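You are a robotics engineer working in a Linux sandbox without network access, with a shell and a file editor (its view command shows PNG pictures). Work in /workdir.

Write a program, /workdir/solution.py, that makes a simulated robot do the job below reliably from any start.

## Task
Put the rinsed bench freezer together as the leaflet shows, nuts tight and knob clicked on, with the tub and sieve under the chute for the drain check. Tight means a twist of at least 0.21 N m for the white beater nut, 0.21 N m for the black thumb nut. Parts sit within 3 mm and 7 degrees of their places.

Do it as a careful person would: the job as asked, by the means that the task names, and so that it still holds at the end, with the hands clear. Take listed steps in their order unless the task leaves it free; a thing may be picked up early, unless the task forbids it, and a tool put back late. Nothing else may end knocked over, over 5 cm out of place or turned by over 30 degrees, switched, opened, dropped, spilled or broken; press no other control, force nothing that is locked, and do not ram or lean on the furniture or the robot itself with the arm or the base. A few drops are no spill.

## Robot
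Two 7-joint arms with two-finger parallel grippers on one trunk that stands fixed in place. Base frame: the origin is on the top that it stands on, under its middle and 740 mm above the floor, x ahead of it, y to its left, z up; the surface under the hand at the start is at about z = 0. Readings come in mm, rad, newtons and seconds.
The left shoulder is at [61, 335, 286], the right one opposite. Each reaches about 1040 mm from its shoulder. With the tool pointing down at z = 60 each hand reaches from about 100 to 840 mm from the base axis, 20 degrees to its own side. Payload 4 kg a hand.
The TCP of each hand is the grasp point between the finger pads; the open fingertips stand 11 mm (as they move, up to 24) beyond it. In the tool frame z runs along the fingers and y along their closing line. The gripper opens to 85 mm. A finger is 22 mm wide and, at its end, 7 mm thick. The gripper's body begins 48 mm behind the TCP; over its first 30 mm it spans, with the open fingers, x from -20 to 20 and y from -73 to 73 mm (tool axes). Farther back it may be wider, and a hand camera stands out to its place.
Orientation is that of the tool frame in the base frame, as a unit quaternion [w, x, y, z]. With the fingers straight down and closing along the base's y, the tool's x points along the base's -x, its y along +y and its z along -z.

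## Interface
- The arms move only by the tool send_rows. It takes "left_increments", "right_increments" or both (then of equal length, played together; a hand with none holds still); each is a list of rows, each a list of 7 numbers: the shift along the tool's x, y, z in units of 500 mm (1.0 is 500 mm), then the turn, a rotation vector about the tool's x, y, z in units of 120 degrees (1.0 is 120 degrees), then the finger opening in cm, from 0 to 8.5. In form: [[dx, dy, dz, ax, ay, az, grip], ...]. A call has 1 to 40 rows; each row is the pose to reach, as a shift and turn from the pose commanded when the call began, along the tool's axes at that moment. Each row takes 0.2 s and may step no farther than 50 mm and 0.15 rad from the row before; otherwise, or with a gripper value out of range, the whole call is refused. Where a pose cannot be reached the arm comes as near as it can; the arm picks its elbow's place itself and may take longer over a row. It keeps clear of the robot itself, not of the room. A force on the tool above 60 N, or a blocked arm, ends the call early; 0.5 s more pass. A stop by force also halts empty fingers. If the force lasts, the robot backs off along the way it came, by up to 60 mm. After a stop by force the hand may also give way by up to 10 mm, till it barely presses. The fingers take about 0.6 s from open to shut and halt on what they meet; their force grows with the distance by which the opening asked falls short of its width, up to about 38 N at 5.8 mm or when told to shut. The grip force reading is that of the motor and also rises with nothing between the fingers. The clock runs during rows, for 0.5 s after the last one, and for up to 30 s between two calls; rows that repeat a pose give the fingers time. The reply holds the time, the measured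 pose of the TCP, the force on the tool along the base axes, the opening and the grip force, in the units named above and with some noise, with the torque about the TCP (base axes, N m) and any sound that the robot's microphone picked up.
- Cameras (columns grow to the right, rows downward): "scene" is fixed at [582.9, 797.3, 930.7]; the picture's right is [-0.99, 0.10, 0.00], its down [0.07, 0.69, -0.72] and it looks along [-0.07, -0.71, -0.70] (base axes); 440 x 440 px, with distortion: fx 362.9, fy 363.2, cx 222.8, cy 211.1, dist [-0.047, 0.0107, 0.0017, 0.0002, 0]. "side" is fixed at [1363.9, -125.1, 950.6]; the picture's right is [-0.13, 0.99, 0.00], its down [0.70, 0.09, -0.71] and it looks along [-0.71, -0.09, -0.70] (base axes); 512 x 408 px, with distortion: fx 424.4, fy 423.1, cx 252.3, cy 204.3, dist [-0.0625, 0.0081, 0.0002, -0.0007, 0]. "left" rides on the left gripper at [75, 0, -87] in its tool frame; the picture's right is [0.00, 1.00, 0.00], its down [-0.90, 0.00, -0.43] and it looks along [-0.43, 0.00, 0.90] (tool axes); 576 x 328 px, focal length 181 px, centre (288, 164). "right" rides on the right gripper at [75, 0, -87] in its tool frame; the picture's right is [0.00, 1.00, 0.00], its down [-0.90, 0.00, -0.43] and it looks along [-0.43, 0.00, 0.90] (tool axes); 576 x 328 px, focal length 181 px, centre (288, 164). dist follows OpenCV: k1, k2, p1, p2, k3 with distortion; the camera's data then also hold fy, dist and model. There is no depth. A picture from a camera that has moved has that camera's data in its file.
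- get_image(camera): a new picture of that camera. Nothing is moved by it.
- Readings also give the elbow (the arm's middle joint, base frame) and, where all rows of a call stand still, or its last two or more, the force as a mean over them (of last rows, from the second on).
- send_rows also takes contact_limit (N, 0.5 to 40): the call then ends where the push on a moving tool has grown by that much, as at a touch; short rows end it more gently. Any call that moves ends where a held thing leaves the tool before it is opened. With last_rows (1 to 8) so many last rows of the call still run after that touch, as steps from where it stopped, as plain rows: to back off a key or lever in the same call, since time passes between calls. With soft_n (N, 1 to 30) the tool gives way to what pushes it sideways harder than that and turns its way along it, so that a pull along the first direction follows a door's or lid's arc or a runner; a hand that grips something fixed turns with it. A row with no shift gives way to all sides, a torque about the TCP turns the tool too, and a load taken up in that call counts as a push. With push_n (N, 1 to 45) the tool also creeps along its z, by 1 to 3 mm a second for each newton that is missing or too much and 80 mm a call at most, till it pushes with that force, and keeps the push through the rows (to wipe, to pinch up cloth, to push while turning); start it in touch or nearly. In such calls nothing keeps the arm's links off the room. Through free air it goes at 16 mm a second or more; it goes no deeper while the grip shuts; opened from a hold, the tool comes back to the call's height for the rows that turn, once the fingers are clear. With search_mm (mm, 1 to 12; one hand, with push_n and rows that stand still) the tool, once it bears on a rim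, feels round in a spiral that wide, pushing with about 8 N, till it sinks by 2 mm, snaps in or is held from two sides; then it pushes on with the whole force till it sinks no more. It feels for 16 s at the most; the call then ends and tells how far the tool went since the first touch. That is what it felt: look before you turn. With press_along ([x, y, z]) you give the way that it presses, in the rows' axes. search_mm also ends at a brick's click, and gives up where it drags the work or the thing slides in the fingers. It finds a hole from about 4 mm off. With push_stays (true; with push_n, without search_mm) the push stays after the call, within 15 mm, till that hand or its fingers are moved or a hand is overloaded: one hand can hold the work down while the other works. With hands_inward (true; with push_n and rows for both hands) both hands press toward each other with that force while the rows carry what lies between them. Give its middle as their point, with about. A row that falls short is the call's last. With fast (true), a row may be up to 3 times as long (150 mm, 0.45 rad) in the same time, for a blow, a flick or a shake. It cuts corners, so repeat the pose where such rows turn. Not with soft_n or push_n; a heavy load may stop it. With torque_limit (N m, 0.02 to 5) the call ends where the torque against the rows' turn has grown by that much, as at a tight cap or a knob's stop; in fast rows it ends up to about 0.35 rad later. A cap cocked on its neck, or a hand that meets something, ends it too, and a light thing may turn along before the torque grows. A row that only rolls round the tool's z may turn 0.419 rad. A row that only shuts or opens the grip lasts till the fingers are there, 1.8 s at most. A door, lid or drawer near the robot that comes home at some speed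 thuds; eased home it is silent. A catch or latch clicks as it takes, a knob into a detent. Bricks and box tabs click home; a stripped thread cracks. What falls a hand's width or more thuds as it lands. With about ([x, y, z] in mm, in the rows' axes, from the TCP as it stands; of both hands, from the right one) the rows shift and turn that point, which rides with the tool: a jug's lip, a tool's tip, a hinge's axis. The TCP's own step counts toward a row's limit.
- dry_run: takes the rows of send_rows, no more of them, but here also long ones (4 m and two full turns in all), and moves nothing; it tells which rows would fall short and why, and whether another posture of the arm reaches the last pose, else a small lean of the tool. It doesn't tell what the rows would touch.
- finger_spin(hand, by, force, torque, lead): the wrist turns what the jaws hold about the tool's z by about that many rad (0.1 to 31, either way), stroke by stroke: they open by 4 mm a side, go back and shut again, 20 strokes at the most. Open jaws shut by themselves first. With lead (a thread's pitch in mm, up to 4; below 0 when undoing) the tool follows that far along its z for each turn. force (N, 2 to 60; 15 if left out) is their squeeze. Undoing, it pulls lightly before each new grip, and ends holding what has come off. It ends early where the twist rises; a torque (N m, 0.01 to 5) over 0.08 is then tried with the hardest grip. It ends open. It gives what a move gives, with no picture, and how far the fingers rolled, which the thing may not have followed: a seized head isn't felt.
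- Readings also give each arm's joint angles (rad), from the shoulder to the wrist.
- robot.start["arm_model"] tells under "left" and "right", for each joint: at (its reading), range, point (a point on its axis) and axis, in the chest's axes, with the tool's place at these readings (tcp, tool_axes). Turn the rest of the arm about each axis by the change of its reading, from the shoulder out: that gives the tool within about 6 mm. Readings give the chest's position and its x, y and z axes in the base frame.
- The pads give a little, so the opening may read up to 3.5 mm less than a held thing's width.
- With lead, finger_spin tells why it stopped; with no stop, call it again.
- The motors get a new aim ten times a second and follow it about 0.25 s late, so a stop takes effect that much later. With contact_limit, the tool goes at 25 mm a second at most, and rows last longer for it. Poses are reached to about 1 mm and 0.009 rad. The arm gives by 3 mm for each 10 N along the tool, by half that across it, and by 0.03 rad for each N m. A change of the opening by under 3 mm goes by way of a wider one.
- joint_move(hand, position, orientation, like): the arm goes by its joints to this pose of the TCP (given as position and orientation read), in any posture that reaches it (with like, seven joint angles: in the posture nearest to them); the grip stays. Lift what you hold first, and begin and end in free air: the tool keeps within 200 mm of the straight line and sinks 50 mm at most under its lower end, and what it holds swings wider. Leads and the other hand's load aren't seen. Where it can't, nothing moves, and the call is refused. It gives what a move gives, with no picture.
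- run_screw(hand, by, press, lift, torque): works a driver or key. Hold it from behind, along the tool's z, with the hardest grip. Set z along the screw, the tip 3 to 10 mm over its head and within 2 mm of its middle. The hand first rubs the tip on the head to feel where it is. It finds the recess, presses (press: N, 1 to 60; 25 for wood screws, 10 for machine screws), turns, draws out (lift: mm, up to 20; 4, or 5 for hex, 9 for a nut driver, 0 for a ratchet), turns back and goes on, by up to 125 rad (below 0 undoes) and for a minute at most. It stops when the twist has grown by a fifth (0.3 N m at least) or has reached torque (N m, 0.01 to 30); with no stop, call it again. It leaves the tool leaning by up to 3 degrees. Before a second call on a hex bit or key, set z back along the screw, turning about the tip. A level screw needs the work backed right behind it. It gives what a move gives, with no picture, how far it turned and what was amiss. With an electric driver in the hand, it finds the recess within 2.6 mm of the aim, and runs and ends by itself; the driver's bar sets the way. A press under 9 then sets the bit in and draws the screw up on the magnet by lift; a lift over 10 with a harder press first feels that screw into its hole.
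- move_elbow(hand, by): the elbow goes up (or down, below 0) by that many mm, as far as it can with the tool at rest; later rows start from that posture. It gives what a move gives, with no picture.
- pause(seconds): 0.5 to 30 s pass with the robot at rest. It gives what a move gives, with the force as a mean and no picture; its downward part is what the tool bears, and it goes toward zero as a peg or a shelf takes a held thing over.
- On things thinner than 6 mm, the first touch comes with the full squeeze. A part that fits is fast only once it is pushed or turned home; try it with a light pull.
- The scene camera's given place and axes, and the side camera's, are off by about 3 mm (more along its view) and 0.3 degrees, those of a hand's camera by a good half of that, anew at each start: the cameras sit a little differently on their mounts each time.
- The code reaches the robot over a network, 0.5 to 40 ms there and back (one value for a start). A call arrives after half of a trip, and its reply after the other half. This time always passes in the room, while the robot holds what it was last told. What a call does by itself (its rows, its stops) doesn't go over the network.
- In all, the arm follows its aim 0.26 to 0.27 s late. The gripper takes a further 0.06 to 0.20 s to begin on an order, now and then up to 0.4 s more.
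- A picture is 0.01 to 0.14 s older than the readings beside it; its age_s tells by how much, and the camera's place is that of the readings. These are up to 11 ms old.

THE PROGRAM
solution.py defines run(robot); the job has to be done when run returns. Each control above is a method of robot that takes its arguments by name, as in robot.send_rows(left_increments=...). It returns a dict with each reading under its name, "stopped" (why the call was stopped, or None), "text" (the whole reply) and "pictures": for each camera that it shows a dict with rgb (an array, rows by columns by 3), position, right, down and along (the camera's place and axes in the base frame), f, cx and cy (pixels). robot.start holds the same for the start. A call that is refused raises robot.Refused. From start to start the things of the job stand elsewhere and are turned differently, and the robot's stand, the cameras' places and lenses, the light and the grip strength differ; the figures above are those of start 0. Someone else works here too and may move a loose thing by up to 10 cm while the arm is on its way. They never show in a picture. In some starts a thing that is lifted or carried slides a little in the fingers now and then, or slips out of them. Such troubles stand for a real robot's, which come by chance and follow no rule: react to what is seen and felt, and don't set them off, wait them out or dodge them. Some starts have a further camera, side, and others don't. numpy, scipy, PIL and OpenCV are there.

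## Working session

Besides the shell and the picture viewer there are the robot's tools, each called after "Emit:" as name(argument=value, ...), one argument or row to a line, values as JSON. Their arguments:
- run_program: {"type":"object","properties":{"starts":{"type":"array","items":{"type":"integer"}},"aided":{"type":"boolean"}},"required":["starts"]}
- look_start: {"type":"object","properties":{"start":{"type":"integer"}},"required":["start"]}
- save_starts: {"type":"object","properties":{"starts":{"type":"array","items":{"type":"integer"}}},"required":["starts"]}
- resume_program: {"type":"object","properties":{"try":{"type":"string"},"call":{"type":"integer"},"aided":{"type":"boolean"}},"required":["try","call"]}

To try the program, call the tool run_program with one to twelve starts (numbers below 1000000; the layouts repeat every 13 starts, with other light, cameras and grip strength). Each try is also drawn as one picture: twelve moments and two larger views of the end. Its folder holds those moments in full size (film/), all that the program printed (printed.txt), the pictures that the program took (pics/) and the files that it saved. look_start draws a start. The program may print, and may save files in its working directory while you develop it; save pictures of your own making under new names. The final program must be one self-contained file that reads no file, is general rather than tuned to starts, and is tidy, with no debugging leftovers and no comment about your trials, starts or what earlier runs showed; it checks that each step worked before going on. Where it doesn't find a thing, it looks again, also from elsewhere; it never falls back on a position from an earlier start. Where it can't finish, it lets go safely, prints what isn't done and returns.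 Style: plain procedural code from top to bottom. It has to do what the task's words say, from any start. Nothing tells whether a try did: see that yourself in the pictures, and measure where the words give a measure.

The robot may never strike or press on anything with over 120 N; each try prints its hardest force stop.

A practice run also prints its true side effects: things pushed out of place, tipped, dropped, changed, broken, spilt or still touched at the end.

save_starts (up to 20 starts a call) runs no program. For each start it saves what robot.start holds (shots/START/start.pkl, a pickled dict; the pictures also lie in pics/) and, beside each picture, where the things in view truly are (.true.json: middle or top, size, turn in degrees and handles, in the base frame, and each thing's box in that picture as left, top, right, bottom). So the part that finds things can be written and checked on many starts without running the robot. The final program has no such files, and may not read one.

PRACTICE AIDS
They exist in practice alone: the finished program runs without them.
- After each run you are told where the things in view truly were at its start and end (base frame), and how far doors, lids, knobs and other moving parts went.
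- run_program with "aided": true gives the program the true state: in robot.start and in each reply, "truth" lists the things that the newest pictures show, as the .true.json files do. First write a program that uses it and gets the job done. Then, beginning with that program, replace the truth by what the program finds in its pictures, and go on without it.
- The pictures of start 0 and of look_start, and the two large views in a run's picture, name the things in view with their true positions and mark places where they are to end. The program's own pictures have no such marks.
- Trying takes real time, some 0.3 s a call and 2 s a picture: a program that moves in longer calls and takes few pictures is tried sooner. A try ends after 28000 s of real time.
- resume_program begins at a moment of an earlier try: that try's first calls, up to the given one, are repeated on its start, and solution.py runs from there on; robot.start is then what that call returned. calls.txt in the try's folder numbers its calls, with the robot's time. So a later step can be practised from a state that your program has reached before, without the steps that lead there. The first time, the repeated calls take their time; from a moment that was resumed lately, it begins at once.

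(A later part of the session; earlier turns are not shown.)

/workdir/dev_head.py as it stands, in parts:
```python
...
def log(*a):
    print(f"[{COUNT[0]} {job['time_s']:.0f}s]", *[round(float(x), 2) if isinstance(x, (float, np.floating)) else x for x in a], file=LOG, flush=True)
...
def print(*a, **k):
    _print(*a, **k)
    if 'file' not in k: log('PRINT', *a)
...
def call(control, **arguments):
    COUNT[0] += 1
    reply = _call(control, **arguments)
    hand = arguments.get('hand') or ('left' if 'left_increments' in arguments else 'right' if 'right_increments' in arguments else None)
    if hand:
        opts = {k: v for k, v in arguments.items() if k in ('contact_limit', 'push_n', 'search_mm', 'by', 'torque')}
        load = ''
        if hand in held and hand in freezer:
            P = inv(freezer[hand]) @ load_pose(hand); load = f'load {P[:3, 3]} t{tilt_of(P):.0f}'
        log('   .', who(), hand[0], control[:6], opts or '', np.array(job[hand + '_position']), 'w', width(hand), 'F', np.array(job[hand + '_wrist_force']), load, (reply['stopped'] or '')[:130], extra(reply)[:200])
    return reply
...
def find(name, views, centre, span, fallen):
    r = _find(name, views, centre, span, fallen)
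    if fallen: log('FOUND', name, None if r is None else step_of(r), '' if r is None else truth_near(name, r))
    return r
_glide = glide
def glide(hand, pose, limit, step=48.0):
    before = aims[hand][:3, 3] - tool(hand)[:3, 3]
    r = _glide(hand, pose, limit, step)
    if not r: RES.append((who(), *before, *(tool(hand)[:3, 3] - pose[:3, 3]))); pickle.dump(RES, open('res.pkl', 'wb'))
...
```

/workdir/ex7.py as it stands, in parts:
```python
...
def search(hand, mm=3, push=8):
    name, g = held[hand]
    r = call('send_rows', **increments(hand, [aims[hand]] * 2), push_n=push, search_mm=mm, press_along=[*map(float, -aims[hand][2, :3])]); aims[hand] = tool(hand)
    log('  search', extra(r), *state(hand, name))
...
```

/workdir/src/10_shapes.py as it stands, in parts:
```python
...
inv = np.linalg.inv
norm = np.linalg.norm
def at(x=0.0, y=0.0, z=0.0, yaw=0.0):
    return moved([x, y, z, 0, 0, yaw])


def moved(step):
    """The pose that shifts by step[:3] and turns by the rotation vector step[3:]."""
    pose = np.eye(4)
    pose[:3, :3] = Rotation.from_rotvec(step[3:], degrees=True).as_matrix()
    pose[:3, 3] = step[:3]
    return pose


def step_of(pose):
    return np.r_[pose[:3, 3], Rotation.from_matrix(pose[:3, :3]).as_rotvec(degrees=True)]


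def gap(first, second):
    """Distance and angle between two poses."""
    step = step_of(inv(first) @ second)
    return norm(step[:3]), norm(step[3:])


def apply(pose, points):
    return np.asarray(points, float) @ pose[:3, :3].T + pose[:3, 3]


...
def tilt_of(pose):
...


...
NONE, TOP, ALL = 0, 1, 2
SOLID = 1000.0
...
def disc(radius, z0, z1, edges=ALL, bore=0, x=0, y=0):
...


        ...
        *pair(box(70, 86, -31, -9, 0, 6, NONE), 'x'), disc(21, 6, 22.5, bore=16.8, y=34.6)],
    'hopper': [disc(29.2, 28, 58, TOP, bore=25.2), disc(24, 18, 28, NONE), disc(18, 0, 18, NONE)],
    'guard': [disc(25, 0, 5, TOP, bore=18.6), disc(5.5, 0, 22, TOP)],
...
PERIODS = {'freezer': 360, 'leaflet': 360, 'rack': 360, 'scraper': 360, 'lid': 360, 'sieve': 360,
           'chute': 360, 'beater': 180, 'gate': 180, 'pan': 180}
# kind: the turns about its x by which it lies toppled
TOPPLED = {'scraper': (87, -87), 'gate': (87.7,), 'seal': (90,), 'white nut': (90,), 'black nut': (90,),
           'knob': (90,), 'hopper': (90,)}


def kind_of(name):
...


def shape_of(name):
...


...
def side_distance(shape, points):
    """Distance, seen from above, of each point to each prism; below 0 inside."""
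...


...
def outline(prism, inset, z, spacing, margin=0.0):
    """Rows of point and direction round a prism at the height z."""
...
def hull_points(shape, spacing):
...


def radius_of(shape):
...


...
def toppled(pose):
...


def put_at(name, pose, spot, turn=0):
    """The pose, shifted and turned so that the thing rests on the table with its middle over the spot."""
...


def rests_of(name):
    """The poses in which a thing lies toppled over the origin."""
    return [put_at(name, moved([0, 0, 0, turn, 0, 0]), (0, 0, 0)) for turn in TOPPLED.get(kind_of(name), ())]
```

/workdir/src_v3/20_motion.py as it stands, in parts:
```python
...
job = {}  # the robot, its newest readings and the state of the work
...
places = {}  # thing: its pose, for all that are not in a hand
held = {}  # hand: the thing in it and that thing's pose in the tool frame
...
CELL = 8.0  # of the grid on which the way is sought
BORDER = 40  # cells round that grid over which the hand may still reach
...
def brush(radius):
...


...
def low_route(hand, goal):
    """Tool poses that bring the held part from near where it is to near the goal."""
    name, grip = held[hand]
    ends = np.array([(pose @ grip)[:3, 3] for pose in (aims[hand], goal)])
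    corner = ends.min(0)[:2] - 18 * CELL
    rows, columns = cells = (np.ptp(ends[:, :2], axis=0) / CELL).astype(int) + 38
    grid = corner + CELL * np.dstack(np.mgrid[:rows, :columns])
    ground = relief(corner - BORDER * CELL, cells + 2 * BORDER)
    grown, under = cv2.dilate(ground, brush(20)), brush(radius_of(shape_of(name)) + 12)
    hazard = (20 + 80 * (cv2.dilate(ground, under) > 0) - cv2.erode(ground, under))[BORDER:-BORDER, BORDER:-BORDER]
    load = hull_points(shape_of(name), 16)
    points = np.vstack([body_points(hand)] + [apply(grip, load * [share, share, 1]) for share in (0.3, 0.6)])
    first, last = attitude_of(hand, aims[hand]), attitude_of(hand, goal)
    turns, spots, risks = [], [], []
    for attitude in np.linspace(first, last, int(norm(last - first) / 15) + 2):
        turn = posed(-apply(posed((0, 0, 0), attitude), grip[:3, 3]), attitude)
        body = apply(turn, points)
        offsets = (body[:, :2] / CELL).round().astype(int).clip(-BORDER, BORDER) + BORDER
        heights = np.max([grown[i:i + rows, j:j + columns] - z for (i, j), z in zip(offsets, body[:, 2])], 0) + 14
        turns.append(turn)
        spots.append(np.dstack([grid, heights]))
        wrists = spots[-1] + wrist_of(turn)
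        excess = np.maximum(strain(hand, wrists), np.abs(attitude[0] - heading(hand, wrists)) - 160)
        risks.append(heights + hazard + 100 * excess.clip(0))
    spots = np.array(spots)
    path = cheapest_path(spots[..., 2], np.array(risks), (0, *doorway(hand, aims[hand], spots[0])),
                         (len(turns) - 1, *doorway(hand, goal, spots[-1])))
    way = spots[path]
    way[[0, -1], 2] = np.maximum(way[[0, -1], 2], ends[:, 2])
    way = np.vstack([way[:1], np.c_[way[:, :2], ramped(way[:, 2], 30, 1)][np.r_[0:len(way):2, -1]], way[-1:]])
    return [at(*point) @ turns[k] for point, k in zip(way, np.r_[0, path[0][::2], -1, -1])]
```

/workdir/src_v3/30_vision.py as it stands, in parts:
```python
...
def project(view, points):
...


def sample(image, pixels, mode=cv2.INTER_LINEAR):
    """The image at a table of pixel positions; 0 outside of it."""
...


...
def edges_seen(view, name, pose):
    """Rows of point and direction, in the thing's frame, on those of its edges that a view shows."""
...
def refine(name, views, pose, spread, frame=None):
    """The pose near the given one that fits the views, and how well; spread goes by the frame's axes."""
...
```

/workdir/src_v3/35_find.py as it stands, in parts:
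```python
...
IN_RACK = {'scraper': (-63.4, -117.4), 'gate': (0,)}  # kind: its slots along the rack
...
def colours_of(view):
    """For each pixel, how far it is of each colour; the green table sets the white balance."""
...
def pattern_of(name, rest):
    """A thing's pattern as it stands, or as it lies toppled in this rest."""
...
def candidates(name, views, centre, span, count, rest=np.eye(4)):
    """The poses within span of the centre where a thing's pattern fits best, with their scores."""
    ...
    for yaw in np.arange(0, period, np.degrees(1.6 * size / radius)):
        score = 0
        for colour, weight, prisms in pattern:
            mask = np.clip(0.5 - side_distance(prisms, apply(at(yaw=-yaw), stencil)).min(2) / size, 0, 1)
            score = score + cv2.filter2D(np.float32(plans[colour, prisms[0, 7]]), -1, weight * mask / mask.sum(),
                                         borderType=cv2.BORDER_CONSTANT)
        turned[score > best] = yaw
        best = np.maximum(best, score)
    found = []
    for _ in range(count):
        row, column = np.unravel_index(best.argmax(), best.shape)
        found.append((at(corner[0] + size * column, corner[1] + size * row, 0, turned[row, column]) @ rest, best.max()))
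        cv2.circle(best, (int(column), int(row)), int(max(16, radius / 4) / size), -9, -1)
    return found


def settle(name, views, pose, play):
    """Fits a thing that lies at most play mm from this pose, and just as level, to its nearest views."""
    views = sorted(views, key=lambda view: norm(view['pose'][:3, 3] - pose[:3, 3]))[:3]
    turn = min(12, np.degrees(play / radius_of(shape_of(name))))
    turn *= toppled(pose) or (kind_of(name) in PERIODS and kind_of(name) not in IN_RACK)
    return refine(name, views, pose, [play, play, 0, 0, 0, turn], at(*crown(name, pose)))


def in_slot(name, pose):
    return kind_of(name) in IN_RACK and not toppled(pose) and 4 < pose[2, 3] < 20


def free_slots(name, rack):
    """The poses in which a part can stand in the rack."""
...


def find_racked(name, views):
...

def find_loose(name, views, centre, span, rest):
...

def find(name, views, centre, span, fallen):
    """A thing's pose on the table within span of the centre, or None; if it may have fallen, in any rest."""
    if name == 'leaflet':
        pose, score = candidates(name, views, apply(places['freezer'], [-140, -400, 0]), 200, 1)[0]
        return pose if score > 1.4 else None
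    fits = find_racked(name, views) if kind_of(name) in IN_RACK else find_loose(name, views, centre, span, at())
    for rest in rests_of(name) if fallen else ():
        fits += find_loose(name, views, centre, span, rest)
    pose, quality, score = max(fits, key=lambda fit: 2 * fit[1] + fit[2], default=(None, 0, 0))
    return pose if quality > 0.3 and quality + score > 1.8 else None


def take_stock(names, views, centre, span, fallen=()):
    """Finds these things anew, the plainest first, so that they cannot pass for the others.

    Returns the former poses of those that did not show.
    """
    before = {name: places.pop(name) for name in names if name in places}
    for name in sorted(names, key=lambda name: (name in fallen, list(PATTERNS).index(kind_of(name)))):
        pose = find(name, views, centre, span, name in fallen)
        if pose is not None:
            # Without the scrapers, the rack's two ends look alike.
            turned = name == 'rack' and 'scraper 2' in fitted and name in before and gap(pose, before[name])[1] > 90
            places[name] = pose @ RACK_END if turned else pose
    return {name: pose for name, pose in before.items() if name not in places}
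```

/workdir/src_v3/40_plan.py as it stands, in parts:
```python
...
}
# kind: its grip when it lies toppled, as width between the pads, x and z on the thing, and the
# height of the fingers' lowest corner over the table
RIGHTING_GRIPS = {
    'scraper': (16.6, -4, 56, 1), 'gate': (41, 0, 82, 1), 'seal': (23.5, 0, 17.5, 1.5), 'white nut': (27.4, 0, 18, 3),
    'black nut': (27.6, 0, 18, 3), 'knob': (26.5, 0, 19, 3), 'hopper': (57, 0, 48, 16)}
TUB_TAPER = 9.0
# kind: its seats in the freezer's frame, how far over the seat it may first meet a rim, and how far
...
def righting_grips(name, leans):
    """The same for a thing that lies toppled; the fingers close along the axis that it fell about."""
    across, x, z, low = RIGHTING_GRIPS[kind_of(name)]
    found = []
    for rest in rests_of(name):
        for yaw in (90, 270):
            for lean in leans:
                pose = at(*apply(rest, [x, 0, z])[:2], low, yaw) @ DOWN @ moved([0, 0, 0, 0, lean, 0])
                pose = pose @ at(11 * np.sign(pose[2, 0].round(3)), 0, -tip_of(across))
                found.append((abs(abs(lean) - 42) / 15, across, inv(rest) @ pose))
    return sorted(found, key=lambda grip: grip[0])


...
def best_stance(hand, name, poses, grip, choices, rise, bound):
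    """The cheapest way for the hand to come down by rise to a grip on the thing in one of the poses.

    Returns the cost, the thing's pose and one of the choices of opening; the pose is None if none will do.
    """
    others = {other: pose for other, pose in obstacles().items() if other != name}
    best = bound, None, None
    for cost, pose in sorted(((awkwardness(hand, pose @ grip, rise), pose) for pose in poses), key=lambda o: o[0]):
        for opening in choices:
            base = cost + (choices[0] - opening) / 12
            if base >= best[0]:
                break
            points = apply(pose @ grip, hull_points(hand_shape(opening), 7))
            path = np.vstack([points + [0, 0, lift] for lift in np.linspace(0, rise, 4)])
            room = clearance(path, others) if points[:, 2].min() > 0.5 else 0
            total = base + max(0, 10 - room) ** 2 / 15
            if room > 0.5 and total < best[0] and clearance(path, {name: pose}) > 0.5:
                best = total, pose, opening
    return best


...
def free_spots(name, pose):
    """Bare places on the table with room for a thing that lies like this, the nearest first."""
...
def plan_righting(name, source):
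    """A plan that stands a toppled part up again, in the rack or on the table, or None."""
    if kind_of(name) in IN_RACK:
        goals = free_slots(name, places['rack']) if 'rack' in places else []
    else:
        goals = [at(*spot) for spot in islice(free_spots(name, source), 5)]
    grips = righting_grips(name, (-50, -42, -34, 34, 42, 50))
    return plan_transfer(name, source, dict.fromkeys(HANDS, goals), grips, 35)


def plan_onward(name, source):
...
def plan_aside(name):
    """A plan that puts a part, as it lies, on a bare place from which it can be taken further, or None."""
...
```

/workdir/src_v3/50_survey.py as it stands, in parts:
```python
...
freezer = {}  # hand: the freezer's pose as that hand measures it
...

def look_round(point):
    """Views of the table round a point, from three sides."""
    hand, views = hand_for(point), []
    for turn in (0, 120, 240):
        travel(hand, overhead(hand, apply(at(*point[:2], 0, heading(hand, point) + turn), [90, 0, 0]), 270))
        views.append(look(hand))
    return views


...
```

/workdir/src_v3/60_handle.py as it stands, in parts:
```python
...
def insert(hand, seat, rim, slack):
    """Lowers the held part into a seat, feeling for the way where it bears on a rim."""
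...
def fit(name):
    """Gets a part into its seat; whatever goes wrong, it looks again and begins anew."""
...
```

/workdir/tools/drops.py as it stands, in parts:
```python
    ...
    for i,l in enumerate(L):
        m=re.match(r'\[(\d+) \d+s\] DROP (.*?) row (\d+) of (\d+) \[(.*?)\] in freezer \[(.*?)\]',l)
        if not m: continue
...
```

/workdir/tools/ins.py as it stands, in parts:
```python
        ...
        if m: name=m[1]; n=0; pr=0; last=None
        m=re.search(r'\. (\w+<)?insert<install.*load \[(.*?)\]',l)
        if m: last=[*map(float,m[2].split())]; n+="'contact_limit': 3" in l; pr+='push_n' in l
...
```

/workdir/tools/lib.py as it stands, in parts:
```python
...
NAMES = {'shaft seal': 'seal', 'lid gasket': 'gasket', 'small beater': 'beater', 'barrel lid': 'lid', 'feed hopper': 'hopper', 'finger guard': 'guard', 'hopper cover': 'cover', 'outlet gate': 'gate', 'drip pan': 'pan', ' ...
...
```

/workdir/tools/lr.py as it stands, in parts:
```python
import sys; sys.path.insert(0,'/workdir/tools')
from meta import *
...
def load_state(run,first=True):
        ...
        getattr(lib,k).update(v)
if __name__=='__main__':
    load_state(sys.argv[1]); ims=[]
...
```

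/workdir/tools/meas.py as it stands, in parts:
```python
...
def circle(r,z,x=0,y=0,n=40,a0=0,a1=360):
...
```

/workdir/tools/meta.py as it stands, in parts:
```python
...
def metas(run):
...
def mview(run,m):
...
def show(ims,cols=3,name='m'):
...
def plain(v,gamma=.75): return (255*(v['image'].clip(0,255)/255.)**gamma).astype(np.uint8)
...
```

```bash
cd /workdir && python3 - <<'E'
import re
def sub(f,a,b,n=1):
    s=open(f).read(); assert s.count(a)>=1,(f,a); open(f,'w').write(s.replace(a,b) if n==0 else s.replace(a,b,n))
f='src/10_shapes.py'
sub(f,"""# kind: the turns about its x by which it lies toppled
TOPPLED = {'scraper': (87, -87), 'gate': (87.7,), 'seal': (90,), 'white nut': (90,), 'black nut': (90,),
           'knob': (90,), 'hopper': (90,)}
""","""# kind: the ways in which it lies toppled, each as its turn about x and about y, and then its grip
# as width between the pads, x and z on the thing, and the height of the fingers over the table
TOPPLED = {
    'scraper': [(87, 0, 24.6, 0, 56, 0), (-87, 0, 24.6, 0, 56, 0)],
    'gate': [(87.7, 0, 41, 0, 80, 0), (0, 90, 12, 0, 82, 12)],
    'seal': [(90, 0, 23.5, 0, 17.5, 1)], 'white nut': [(90, 0, 27.4, 0, 18, 3)], 'black nut': [(90, 0, 27.6, 0, 18, 3)],
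    'knob': [(90, 0, 26.5, 0, 19, 3)], 'hopper': [(65, 0, 57, 0, 50, 17)]}
""")
sub(f,"disc(24, 18, 28, NONE), disc(18, 0, 18, NONE)]","disc(22, 18, 28, NONE), disc(15.8, 0, 18, NONE)]")
sub(f,"""    return [put_at(name, moved([0, 0, 0, turn, 0, 0]), (0, 0, 0)) for turn in TOPPLED.get(kind_of(name), ())]""",
"""    return [put_at(name, moved([0, 0, 0, *way[:2], 0]), (0, 0, 0)) for way in TOPPLED.get(kind_of(name), ())]""")
f='src/40_plan.py'
s=open(f).read(); a=s.index("# kind: its grip when it lies toppled"); b=s.index("TUB_TAPER = "); open(f,'w').write(s[:a]+s[b:])
sub(f,"""    across, x, z, low = RIGHTING_GRIPS[kind_of(name)]
    found = []
    for rest in rests_of(name):
        for yaw in (90, 270):
""","""    found = []
    for rest, (about_x, _, across, x, z, low) in zip(rests_of(name), TOPPLED[kind_of(name)]):
        for yaw in (90, 270) if about_x else (0, 180):
""")
sub(f,"if points[:, 2].min() > 0.5 else 0","if points[:, 2].min() > -0.5 else 0")
sub(f,"""    if kind_of(name) in IN_RACK:
        goals = free_slots(name, places['rack']) if 'rack' in places else []
    else:
        goals = [at(*spot) for spot in islice(free_spots(name, source), 5)]
    grips = righting_grips(name, (-50, -42, -34, 34, 42, 50))
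""","""    turns = range(0, PERIODS.get(kind_of(name), 1), 30)
    goals = [at(*spot, turn) for spot in islice(free_spots(name, source), 5) for turn in turns]
    grips = righting_grips(name, (-50, -42, -34, 34, 42, 50))
""")
sub(f,"stands a toppled part up again, in the rack or on the table, or None","stands a toppled part up again on the table, or None")
f='src/35_find.py'
sub(f,"(kind_of(name) in PERIODS and kind_of(name) not in IN_RACK)","(kind_of(name) in PERIODS and not in_slot(name, pose))")
sub(f,"and not toppled(pose) and 4 < pose[2, 3] < 20","and 'rack' in places and not toppled(pose) and abs(pose[2, 3] - 8) < 0.5")
s=open(f).read(); a=s.index("def find(name, views"); b=s.index("def take_stock")
s=s[:a]+'''def grain_of(view):
    """For each pixel, the strength and doubled angle of the edges that pass there, as a vector."""
    x, y = (cv2.Sobel(view['image'], -1, *order) / 8 for order in ((1, 0), (0, 1)))
    grain = np.dstack([(x * x - y * y).sum(2), 2 * (x * y).sum(2)])
    strength = norm(grain, axis=2, keepdims=True) + 1e-6
    return cv2.GaussianBlur(grain / strength * strength.clip(0, 400) ** 0.25 * view['free'][..., None], (0, 0), 1.3)


def ground_under(points):
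    """The height of what stands at each of these points."""
    tops = [(side_distance(shape_of(name), apply(inv(pose), points)) < -1) * (shape_of(name)[:, 7] + pose[2, 3])
            for name, pose in places.items()]
    return np.concatenate(tops, -1).max(-1)


def landings(name, views, centre, span):
    """The level poses, on top of whatever stands near the centre, in which a thing's rims show best."""
    shape, size, grains = shape_of(name), 3.5, [grain_of(view) for view in views]
    rims = np.vstack([outline(prism, inset, prism[7], 2, 1) for prism in shape for inset in (0, prism[5])
                      if prism[8] and inset < SOLID])
    rims = rims[::len(rims) // 70 + 1]
    half, wide = int(span / size), int((span + radius_of(shape)) / size) + 2
    ground = ground_under(np.r_[centre[:2], 0] + size * np.mgrid[-wide:wide + 1, -wide:wide + 1, :1].T[0])
    cells = np.mgrid[-half:half + 1, -half:half + 1].reshape(2, -1).T
    options = []
    for yaw in np.arange(0, PERIODS.get(kind_of(name), 1), np.degrees(2 * size / radius_of(shape))):
        feet = apply(at(yaw=yaw), hull_points(shape, 20))
        under = cells[:, None] + (feet[:, :2] / size).round().astype(int) + wide
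        lifts = ground[under[..., 1], under[..., 0]] - feet[:, 2]
        for heights in np.quantile(lifts, (0.8, 1), 1).clip(0):
            spots, score = np.c_[centre[:2] + size * cells, heights], 0
            points, ahead = (apply(at(yaw=yaw), rims[:, :3] + step * rims[:, 3:]) for step in (0, 0.1))
            for view, grain in zip(views, grains):
                x, y = (project(view, spots.mean(0) + ahead) - project(view, spots.mean(0) + points)).T
                across = np.c_[y * y - x * x, -2 * x * y] / (x * x + y * y + 1e-9)[:, None]
                score = score + (sample(grain, project(view, spots[:, None] + points)) * across).sum((1, 2))
            options += [(score[k], at(*spots[k], yaw)) for k in score.argsort()[-40:]]
    found = []
    for _, pose in sorted(options, key=lambda option: -option[0])[:400]:
        if len(found) < 8 and all(np.any(np.greater(gap(pose, other), (9, 12))) for other in found):
            found.append(pose)
    return found


def colour_share(name, views, pose):
    """How far the views show a thing's own colour where it would be in this pose."""
    colour, weight, prisms = pattern_of(name, at())[0]
    points = apply(pose, np.vstack([outline(prism, 1, prism[7], 4)[:, :3] for prism in prisms]))
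    shares = [sample(colours_of(view)[colour], project(view, points)[None]).mean() for view in views]
    return np.median(shares) if weight > 0 else 1 - np.median(shares)


def find_landed(name, views, centre, span):
    """The best fit of a thing that came down upright on other things, where it may lie aslant."""
    views = sorted(views, key=lambda view: norm(view['pose'][:2, 3] - centre[:2]))[:3]
    turn = 6 * (kind_of(name) in PERIODS)
    slant = min(9, radius_of(shape_of(name)) / 5)
    fits = []
    for pose in landings(name, views, centre, span):
        for wide in (1, 0.6):
            pose, quality = refine(name, views, pose, wide * np.array([4, 4, 7, slant, slant, turn]))
        fits.append((pose, quality * min(1, 0.3 + colour_share(name, views, pose))))
    return max(fits, key=lambda fit: fit[1])


def find(name, views, centre, span, fallen):
    """A thing's pose within span of the centre, or None; if it may have fallen, in any rest and on any ground."""
    if name == 'leaflet':
        pose, score = candidates(name, views, apply(places['freezer'], [-140, -400, 0]), 200, 1)[0]
        return pose if score > 1.4 else None
    fits = find_racked(name, views) if kind_of(name) in IN_RACK else []
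    for rest in [at()] * (fallen or kind_of(name) not in IN_RACK) + rests_of(name) * fallen:
        fits += find_loose(name, views, centre, span, rest)
    fits = [fit for fit in fits if fit[1] > 0.3 and fit[1] + fit[2] > 1.8]
    pose, quality, _ = max(fits, key=lambda fit: 2 * fit[1] + fit[2], default=(None, 0.3, 0))
    if fallen and quality < 0.6:
        landed, better = find_landed(name, views, centre, span / 4)
        return landed if better > quality + 0.1 else pose
    return pose


'''+s[b:]
open(f,'w').write(s)
E
cat > tools/fd.py <<'E'
import sys,re; sys.path.insert(0,'/workdir/tools')
from lr import *
import lib
rec={}
_fl=lib.find_landed
def fl(*a):
    r=_fl(*a); rec['l']=r; return r
lib.find_landed=fl
def case(run,n):
    load_state(run,n+2); held.clear()
    L=open(f'/workdir/runs/{run}/log.txt').read().split('\n'); i=next(k for k,l in enumerate(L) if l.startswith(f'[{n} ') and 'DROP' in l)
    name=re.search(r'DROP (.*?) row',L[i])[1]
    ms=[m for m in metas(run) if m['n']>n and 'look_round' in m['who']][:3]
    places.clear(); places.update(ms[-1]['places']); places.pop(name,None)
    near=np.mean([m['view']['pose'][:3,3] for m in ms],0)
    F=np.array(re.search(r'load \[(.*?)\]',L[i+2])[1].split(),float); near=apply(freezer['right'],F)
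    return name,[mview(run,m) for m in ms],near,ms
if __name__=='__main__':
  for a in sys.argv[1:]:
    run,n=a.split('@'); run=run if 'start' in run else '026_start'+run; n=int(n)
    try: name,views,near,ms=case(run,n)
    except Exception as e: print(a,'skip',repr(e)[:60]); continue
    rec.clear(); t=time.time(); P=find(name,views,near,300,True); t=time.time()-t
    T=[x for m in ms for x in m['truth'] or [] if NAMES.get(x['name'])==kind_of(name)]
    def err(P):
        c=apply(P,[34.5*(name=='sieve'),0,shape_of(name)[:,7].max()/2]); x=min(T,key=lambda x:norm(c-x['centre']),default=None)
        return f"t{tilt_of(P):.0f}"+(f"/{x['tilt']} err {(x['centre']-c).round(1)} z{x['centre'][2]}" if x else f' at {c.round()}')
    s=f"{a} {name} {t:.0f}s "+('None' if P is None else err(P))
    if 'l' in rec: s+=f" | landed q{rec['l'][1]:.2f} "+('USED' if P is rec['l'][0] else err(rec['l'][0]))
    if P is not None:
        places[name]=P; t=time.time(); p=plan_onward(name,P); k='on'
        if p is None: p=plan_aside(name); k='aside'
        s+=f" | {k} {p and round(p['cost'],1)} {time.time()-t:.0f}s"
    print(s,flush=True)
E
export OMP_NUM_THREADS=1; (timeout 400 python3 tools/fd.py 38@175 33@420 35@403 41@73 38@271 33@722 35@539 43@605 37@120 38@514 41@847 44@564 > /tmp/a.txt 2>&1 & timeout 400 python3 tools/fd.py 34@1053 35@512 42@787 33@195 39@171 42@252 34@155 36@399 41@575 34@304 34@1245 37@213 41@728 > /tmp/b.txt 2>&1; wait; cat /tmp/a.txt /tmp/b.txt)
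```

```text
38@175 beater 5s t0/0 err [-0.6 -0.6  0.3] z124.0 | landed q0.78 USED | on 1.4 0s
33@420 black nut 2 2s t3/0 err [ 54.4 -11.3 -23.7] z177.0 | landed q0.70 USED | on 0.0 0s
35@403 cover 0s t0/0 err [-120.8  263.7  168. ] z181.0 | on 0.2 0s
41@73 gasket 2s t4/4 err [-0.7  0.3  0.1] z178.0 | landed q0.79 USED | on 4.6 1s
38@271 lid 11s None | landed q0.14 t1/10 err [ -3.2 -35.7  20.4] z202.0
33@722 pan 5s t10/10 err [-0.8  0.6 -0.6] z20.0 | landed q0.79 USED | on 0.1 0s
35@539 pan 5s t5/5 err [ 0.4  1.2 -1.2] z18.0 | landed q0.62 USED | on 0.0 0s
43@605 pan 5s t4/4 err [ 0.6 -1.1 -0.1] z24.0 | landed q0.82 USED | on 0.0 0s
37@120 seal 3s t1/0 err [ 0.6 -0.4  0.1] z174.0 | landed q0.80 USED | on 6.2 0s
38@514 sieve 7s t1/0 err [-0.7 -0.3 -0.2] z53.0 | landed q0.74 USED | on 0.7 0s
41@847 tub 2s t1/0 err [-0.3  0.1 -0.2] z35.0 | landed q0.65 USED | on 0.1 0s
44@564 tub 2s t5/5 err [ 0.5  0.1 -1.8] z37.0 | landed q0.68 USED | on 0.1 0s
34@1053 gate 6s t0/0 err [-1.5  0.1 -0.2] z50.0 | landed q0.58 USED | on 3.3 0s
35@512 gate 3s t88/88 err [-0.2  0.9 -0. ] z5.0 | aside 2.4 2s
42@787 gate 6s t90/90 err [-0.4  0.1  0.5] z21.0 | landed q0.35 t3/90 err [ -1.3  -1.1 -19.9] z21.0 | on 1.7 0s
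33@195 scraper 2 5s t0/0 err [-1.2  0.2 -0.3] z33.0 | on 4.3 0s
39@171 scraper 1 4s t87/87 err [-0.1  0.6 -0.4] z5.0 | on 3.7 0s
42@252 scraper 1 7s t87/87 err [-0.7  1.6 -0.4] z5.0 | landed q0.10 t3/87 err [  40.5 -182.2 -143.4] z5.0 | on 2.5 0s
34@155 scraper 1 7s t87/87 err [-1.3  0.7 -0.4] z5.0 | landed q0.16 t4/87 err [-22.3  15.5 -33.3] z5.0 | aside None 21s
36@399 hopper 2s None | landed q0.23 t9/65 err [-10.    3.8  -0.1] z26.0
41@575 hopper 1s t65/65 err [-0.8  0.6 -0.9] z26.0 | on 0.2 0s
34@304 black nut 2 3s t0/52 err [-0.3  2.6  3. ] z12.0 | landed q0.53 t5/52 err [-1.3  2.4  7.5] z12.0 | on 0.2 0s
34@1245 chute 5s None | landed q0.38 t4/38 err [  79.6   17.9 -101.6] z67.0
37@213 beater 3s t7/44 err [78.   9.5 -8.2] z169.0 | landed q0.46 USED | on 1.2 0s
41@728 knob 2s None | landed q0.07 t1 at [ 664. -145.    5.]
```

```bash
cd /workdir && ls -la --time-style=full-iso src tools/fd.py solution.py && grep -n "^def " src/35_find.py
```

```text
-rw-r--r-- 1 agent agent 86285 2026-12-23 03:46:14.706476505 +0000 solution.py
-rw-r--r-- 1 agent agent  1862 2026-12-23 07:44:21.117851744 +0000 tools/fd.py

src:
total 104
drwxr-xr-x  2 agent agent  4096 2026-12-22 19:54:22.459747043 +0000 .
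drwxr-xr-x 13 agent agent  4096 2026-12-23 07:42:57.410611254 +0000 ..
-rw-r--r--  1 agent agent 10587 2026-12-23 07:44:21.109951430 +0000 10_shapes.py
-rw-r--r--  1 agent agent 15699 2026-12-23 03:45:02.576708444 +0000 20_motion.py
-rw-r--r--  1 agent agent  8266 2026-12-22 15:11:05.268612520 +0000 30_vision.py
-rw-r--r--  1 agent agent 16204 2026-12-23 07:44:21.114792433 +0000 35_find.py
-rw-r--r--  1 agent agent 10567 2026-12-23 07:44:21.114228303 +0000 40_plan.py
-rw-r--r--  1 agent agent  6256 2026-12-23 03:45:02.587497202 +0000 50_survey.py
-rw-r--r--  1 agent agent 14346 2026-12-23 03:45:02.586677431 +0000 60_handle.py
-rw-r--r--  1 agent agent   645 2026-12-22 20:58:12.299528776 +0000 70_run.py
5:def round_pattern(colour, radius, bore, z):
58:def colours_of(view):
85:def plan_view(views, colour, z, corner, cells, size):
106:def pattern_of(name, rest):
117:def candidates(name, views, centre, span, count, rest=np.eye(4)):
156:def settle(name, views, pose, play):
164:def in_slot(name, pose):
168:def free_slots(name, rack):
175:def find_racked(name, views):
181:def find_loose(name, views, centre, span, rest):
185:def grain_of(view):
193:def ground_under(points):
200:def landings(name, views, centre, span):
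229:def colour_share(name, views, pose):
237:def find_landed(name, views, centre, span):
250:def find(name, views, centre, span, fallen):
266:def take_stock(names, views, centre, span, fallen=()):
```

```bash
cd /workdir && cat > tools/sub.py <<'E'
def sub(f,a,b,n=1):
    f='/workdir/src/'+f if '/' not in f else f
    s=open(f).read(); assert s.count(a)>=1,(f,a); open(f,'w').write(s.replace(a,b) if n==0 else s.replace(a,b,n))
E
python3 - <<'E'
import sys; sys.path.insert(0,'tools')
from sub import sub
f='35_find.py'
sub(f,'''    """For each pixel, the strength and doubled angle of the edges that pass there, as a vector."""
''','''    """For each pixel the strength and doubled angle of the edge there, as a vector; known edges count less."""
    weight = np.float32(view['free'])
    for name in ['freezer', *fitted]:
        for pixel in project(view, apply(places[name], edges_seen(view, name, places[name])[:, :3])):
            cv2.circle(weight, pixel.round().astype(int).tolist(), 3, 0.35, -1)
''')
sub(f,"** 0.25 * view['free'][..., None], (0, 0), 1.3)","** 0.25 * weight[..., None], (0, 0), 1.3)")
sub(f,"""        fits.append((pose, quality * min(1, 0.3 + colour_share(name, views, pose))))
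""","""        known = any(kind_of(other) == kind_of(name) and gap(pose, there)[0] < 20 for other, there in places.items())
        fits.append((pose, 0 if known else quality * min(1, 0.3 + colour_share(name, views, pose))))
""")
sub(f,"default=(None, 0.3, 0))","default=(None, 0, 0))")
sub(f,"""    if fallen and quality < 0.6:
        landed, better = find_landed(name, views, centre, span / 4)
        return landed if better > quality + 0.1 else pose
""","""    if fallen:
        landed, rival = find_landed(name, views, centre, span / 4)
        same = pose is not None and gap(pose, landed)[0] < 8
        if rival > max(0.5, quality + (0.15 if same else -0.1)):
            return landed
""")
f='20_motion.py'
sub(f,"""    hazard = (20 + 80 * (cv2.dilate(ground, under) > 0) - cv2.erode(ground, under))[BORDER:-BORDER, BORDER:-BORDER]
""","""    table = cv2.convexHull(((job['bare'][:, :2] - corner) / CELL).astype(np.int32)[:, ::-1] + BORDER)
    brink = cv2.dilate(cv2.fillConvexPoly(1 + 0 * ground, table, 0), brush(radius_of(shape_of(name)) + 35))
    hazard = 20 + 80 * (cv2.dilate(ground, under) > 0) - cv2.erode(ground, under) + 200 * brink
""")
sub(f,"risks.append(heights + hazard + 100 * excess.clip(0))","risks.append(heights + hazard[BORDER:-BORDER, BORDER:-BORDER] + 100 * excess.clip(0))")
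E
cat > /tmp/d2.py <<'E'
import sys; sys.path.insert(0,'/workdir/tools')
from fd import *
ims=[]
for run,n in (('026_start36',399),('026_start35',403)):
    name,views,near,ms=case(run,n)
    for rest in [at()]+rests_of(name):
        print(name,[(step_of(p)[:3].round().tolist(),round(q,2),round(float(s),2)) for p,q,s in find_loose(name,views,near,300,rest)])
    ims+=[plain(v) for v in views]
name,views,near,ms=case('026_start38',271); ims+=[plain(v) for v in views]
show(ims,3)
b=job['bare']; print(b[:,:2].min(0),b[:,:2].max(0))
E
export OMP_NUM_THREADS=1; (timeout 400 python3 tools/fd.py 38@175 33@420 35@403 41@73 38@271 33@722 35@539 37@120 38@514 41@847 44@564 > /tmp/a.txt 2>&1 & (python3 /tmp/d2.py; timeout 400 python3 tools/fd.py 34@1053 42@787 33@195 39@171 41@575 34@1245 37@213 41@407 38@127 36@541 ) > /tmp/b.txt 2>&1; wait; cat /tmp/a.txt /tmp/b.txt)
```

```text
38@175 beater 6s t0/0 err [-0.6 -0.6  0.3] z124.0 | landed q0.78 USED | on 1.4 0s
33@420 black nut 2 3s t3/0 err [-0.7  1.  -0.1] z177.0 | landed q0.64 USED | on 1.2 0s
35@403 cover 2s t0/0 err [-120.8  263.7  168. ] z181.0 | landed q0.67 t1/0 err [0.7 0.9 0.2] z181.0 | on 0.2 0s
41@73 gasket 3s t4/4 err [-0.7  0.3  0.1] z178.0 | landed q0.79 USED | on 4.6 1s
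38@271 lid 12s t8/10 err [ 0.  -0.4  1.4] z202.0 | landed q0.54 USED | on 0.4 0s
33@722 pan 7s t10/10 err [-0.8  0.6 -0.6] z20.0 | landed q0.79 USED | on 0.1 0s
35@539 pan 7s t5/5 err [ 0.4  1.2 -1.2] z18.0 | landed q0.62 USED | on 0.0 0s
37@120 seal 3s t1/0 err [ 0.6 -0.4  0.1] z174.0 | landed q0.80 USED | on 6.2 0s
38@514 sieve 9s t1/0 err [-0.7 -0.3 -0.2] z53.0 | landed q0.74 USED | on 0.7 0s
41@847 tub 3s t1/0 err [-0.3  0.1 -0.2] z35.0 | landed q0.65 USED | on 0.1 0s
44@564 tub 3s t5/5 err [ 0.5  0.1 -1.8] z37.0 | landed q0.68 USED | on 0.1 0s
hopper [([0.0, 242.0, 0.0], 0.15, 1.12), ([242.0, -87.0, 0.0], 0.25, 1.1), ([-1.0, 250.0, -0.0], 0.24, 1.01)]
hopper [([137.0, 288.0, 15.0], 0.04, 1.38), ([29.0, 225.0, 15.0], 0.24, 1.25), ([254.0, -67.0, 15.0], 0.46, 1.23)]
cover [([361.0, -439.0, -0.0], 0.86, 0.95), ([356.0, -457.0, -0.0], 0.14, 0.74), ([-63.0, 61.0, 0.0], 0.0, 0.68)]
[ -44.72 -889.05] [655.28 390.95]
34@1053 gate 7s t0/0 err [-1.5  0.1 -0.2] z50.0 | landed q0.58 USED | on 3.3 0s
42@787 gate 8s t90/90 err [-0.4  0.1  0.5] z21.0 | landed q0.35 t3/90 err [ -1.3  -1.1 -19.9] z21.0 | on 1.7 0s
33@195 scraper 2 9s t0/0 err [-1.2  0.2 -0.3] z33.0 | landed q0.75 t0/0 err [-1.1  0.1 -1. ] z33.0 | on 4.3 0s
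39@171 scraper 1 7s t87/87 err [-0.1  0.6 -0.4] z5.0 | landed q0.39 t3/0 err [  0.7   2.7 -20.9] z41.0 | on 3.7 0s
41@575 hopper 4s t65/65 err [-0.8  0.6 -0.9] z26.0 | landed q0.27 t5/65 err [-9.9 -4.9  3.6] z26.0 | on 0.2 0s
34@1245 chute 7s None | landed q0.38 t4/38 err [  79.6   17.9 -101.6] z67.0
37@213 beater 5s None | landed q0.46 t3/44 err [-1.1  0.5 -2.4] z169.0
41@407 scraper 2 8s t0/0 err [-1.1 -0.1 -0.3] z41.0 | landed q0.15 t1/0 err [  0.5  24.6 -16.4] z41.0 | on 4.3 0s
38@127 seal 3s t0/0 err [ 0.  -0.7 -0. ] z6.0 | landed q0.87 t1/0 err [ 0.  -0.7 -0.9] z6.0 | on 5.0 0s
36@541 sieve 9s t0/0 err [-0.3 -0.4  0.5] z18.0 | landed q0.77 t0/0 err [-0.3 -0.4  1.1] z18.0 | on 0.6 0s
```

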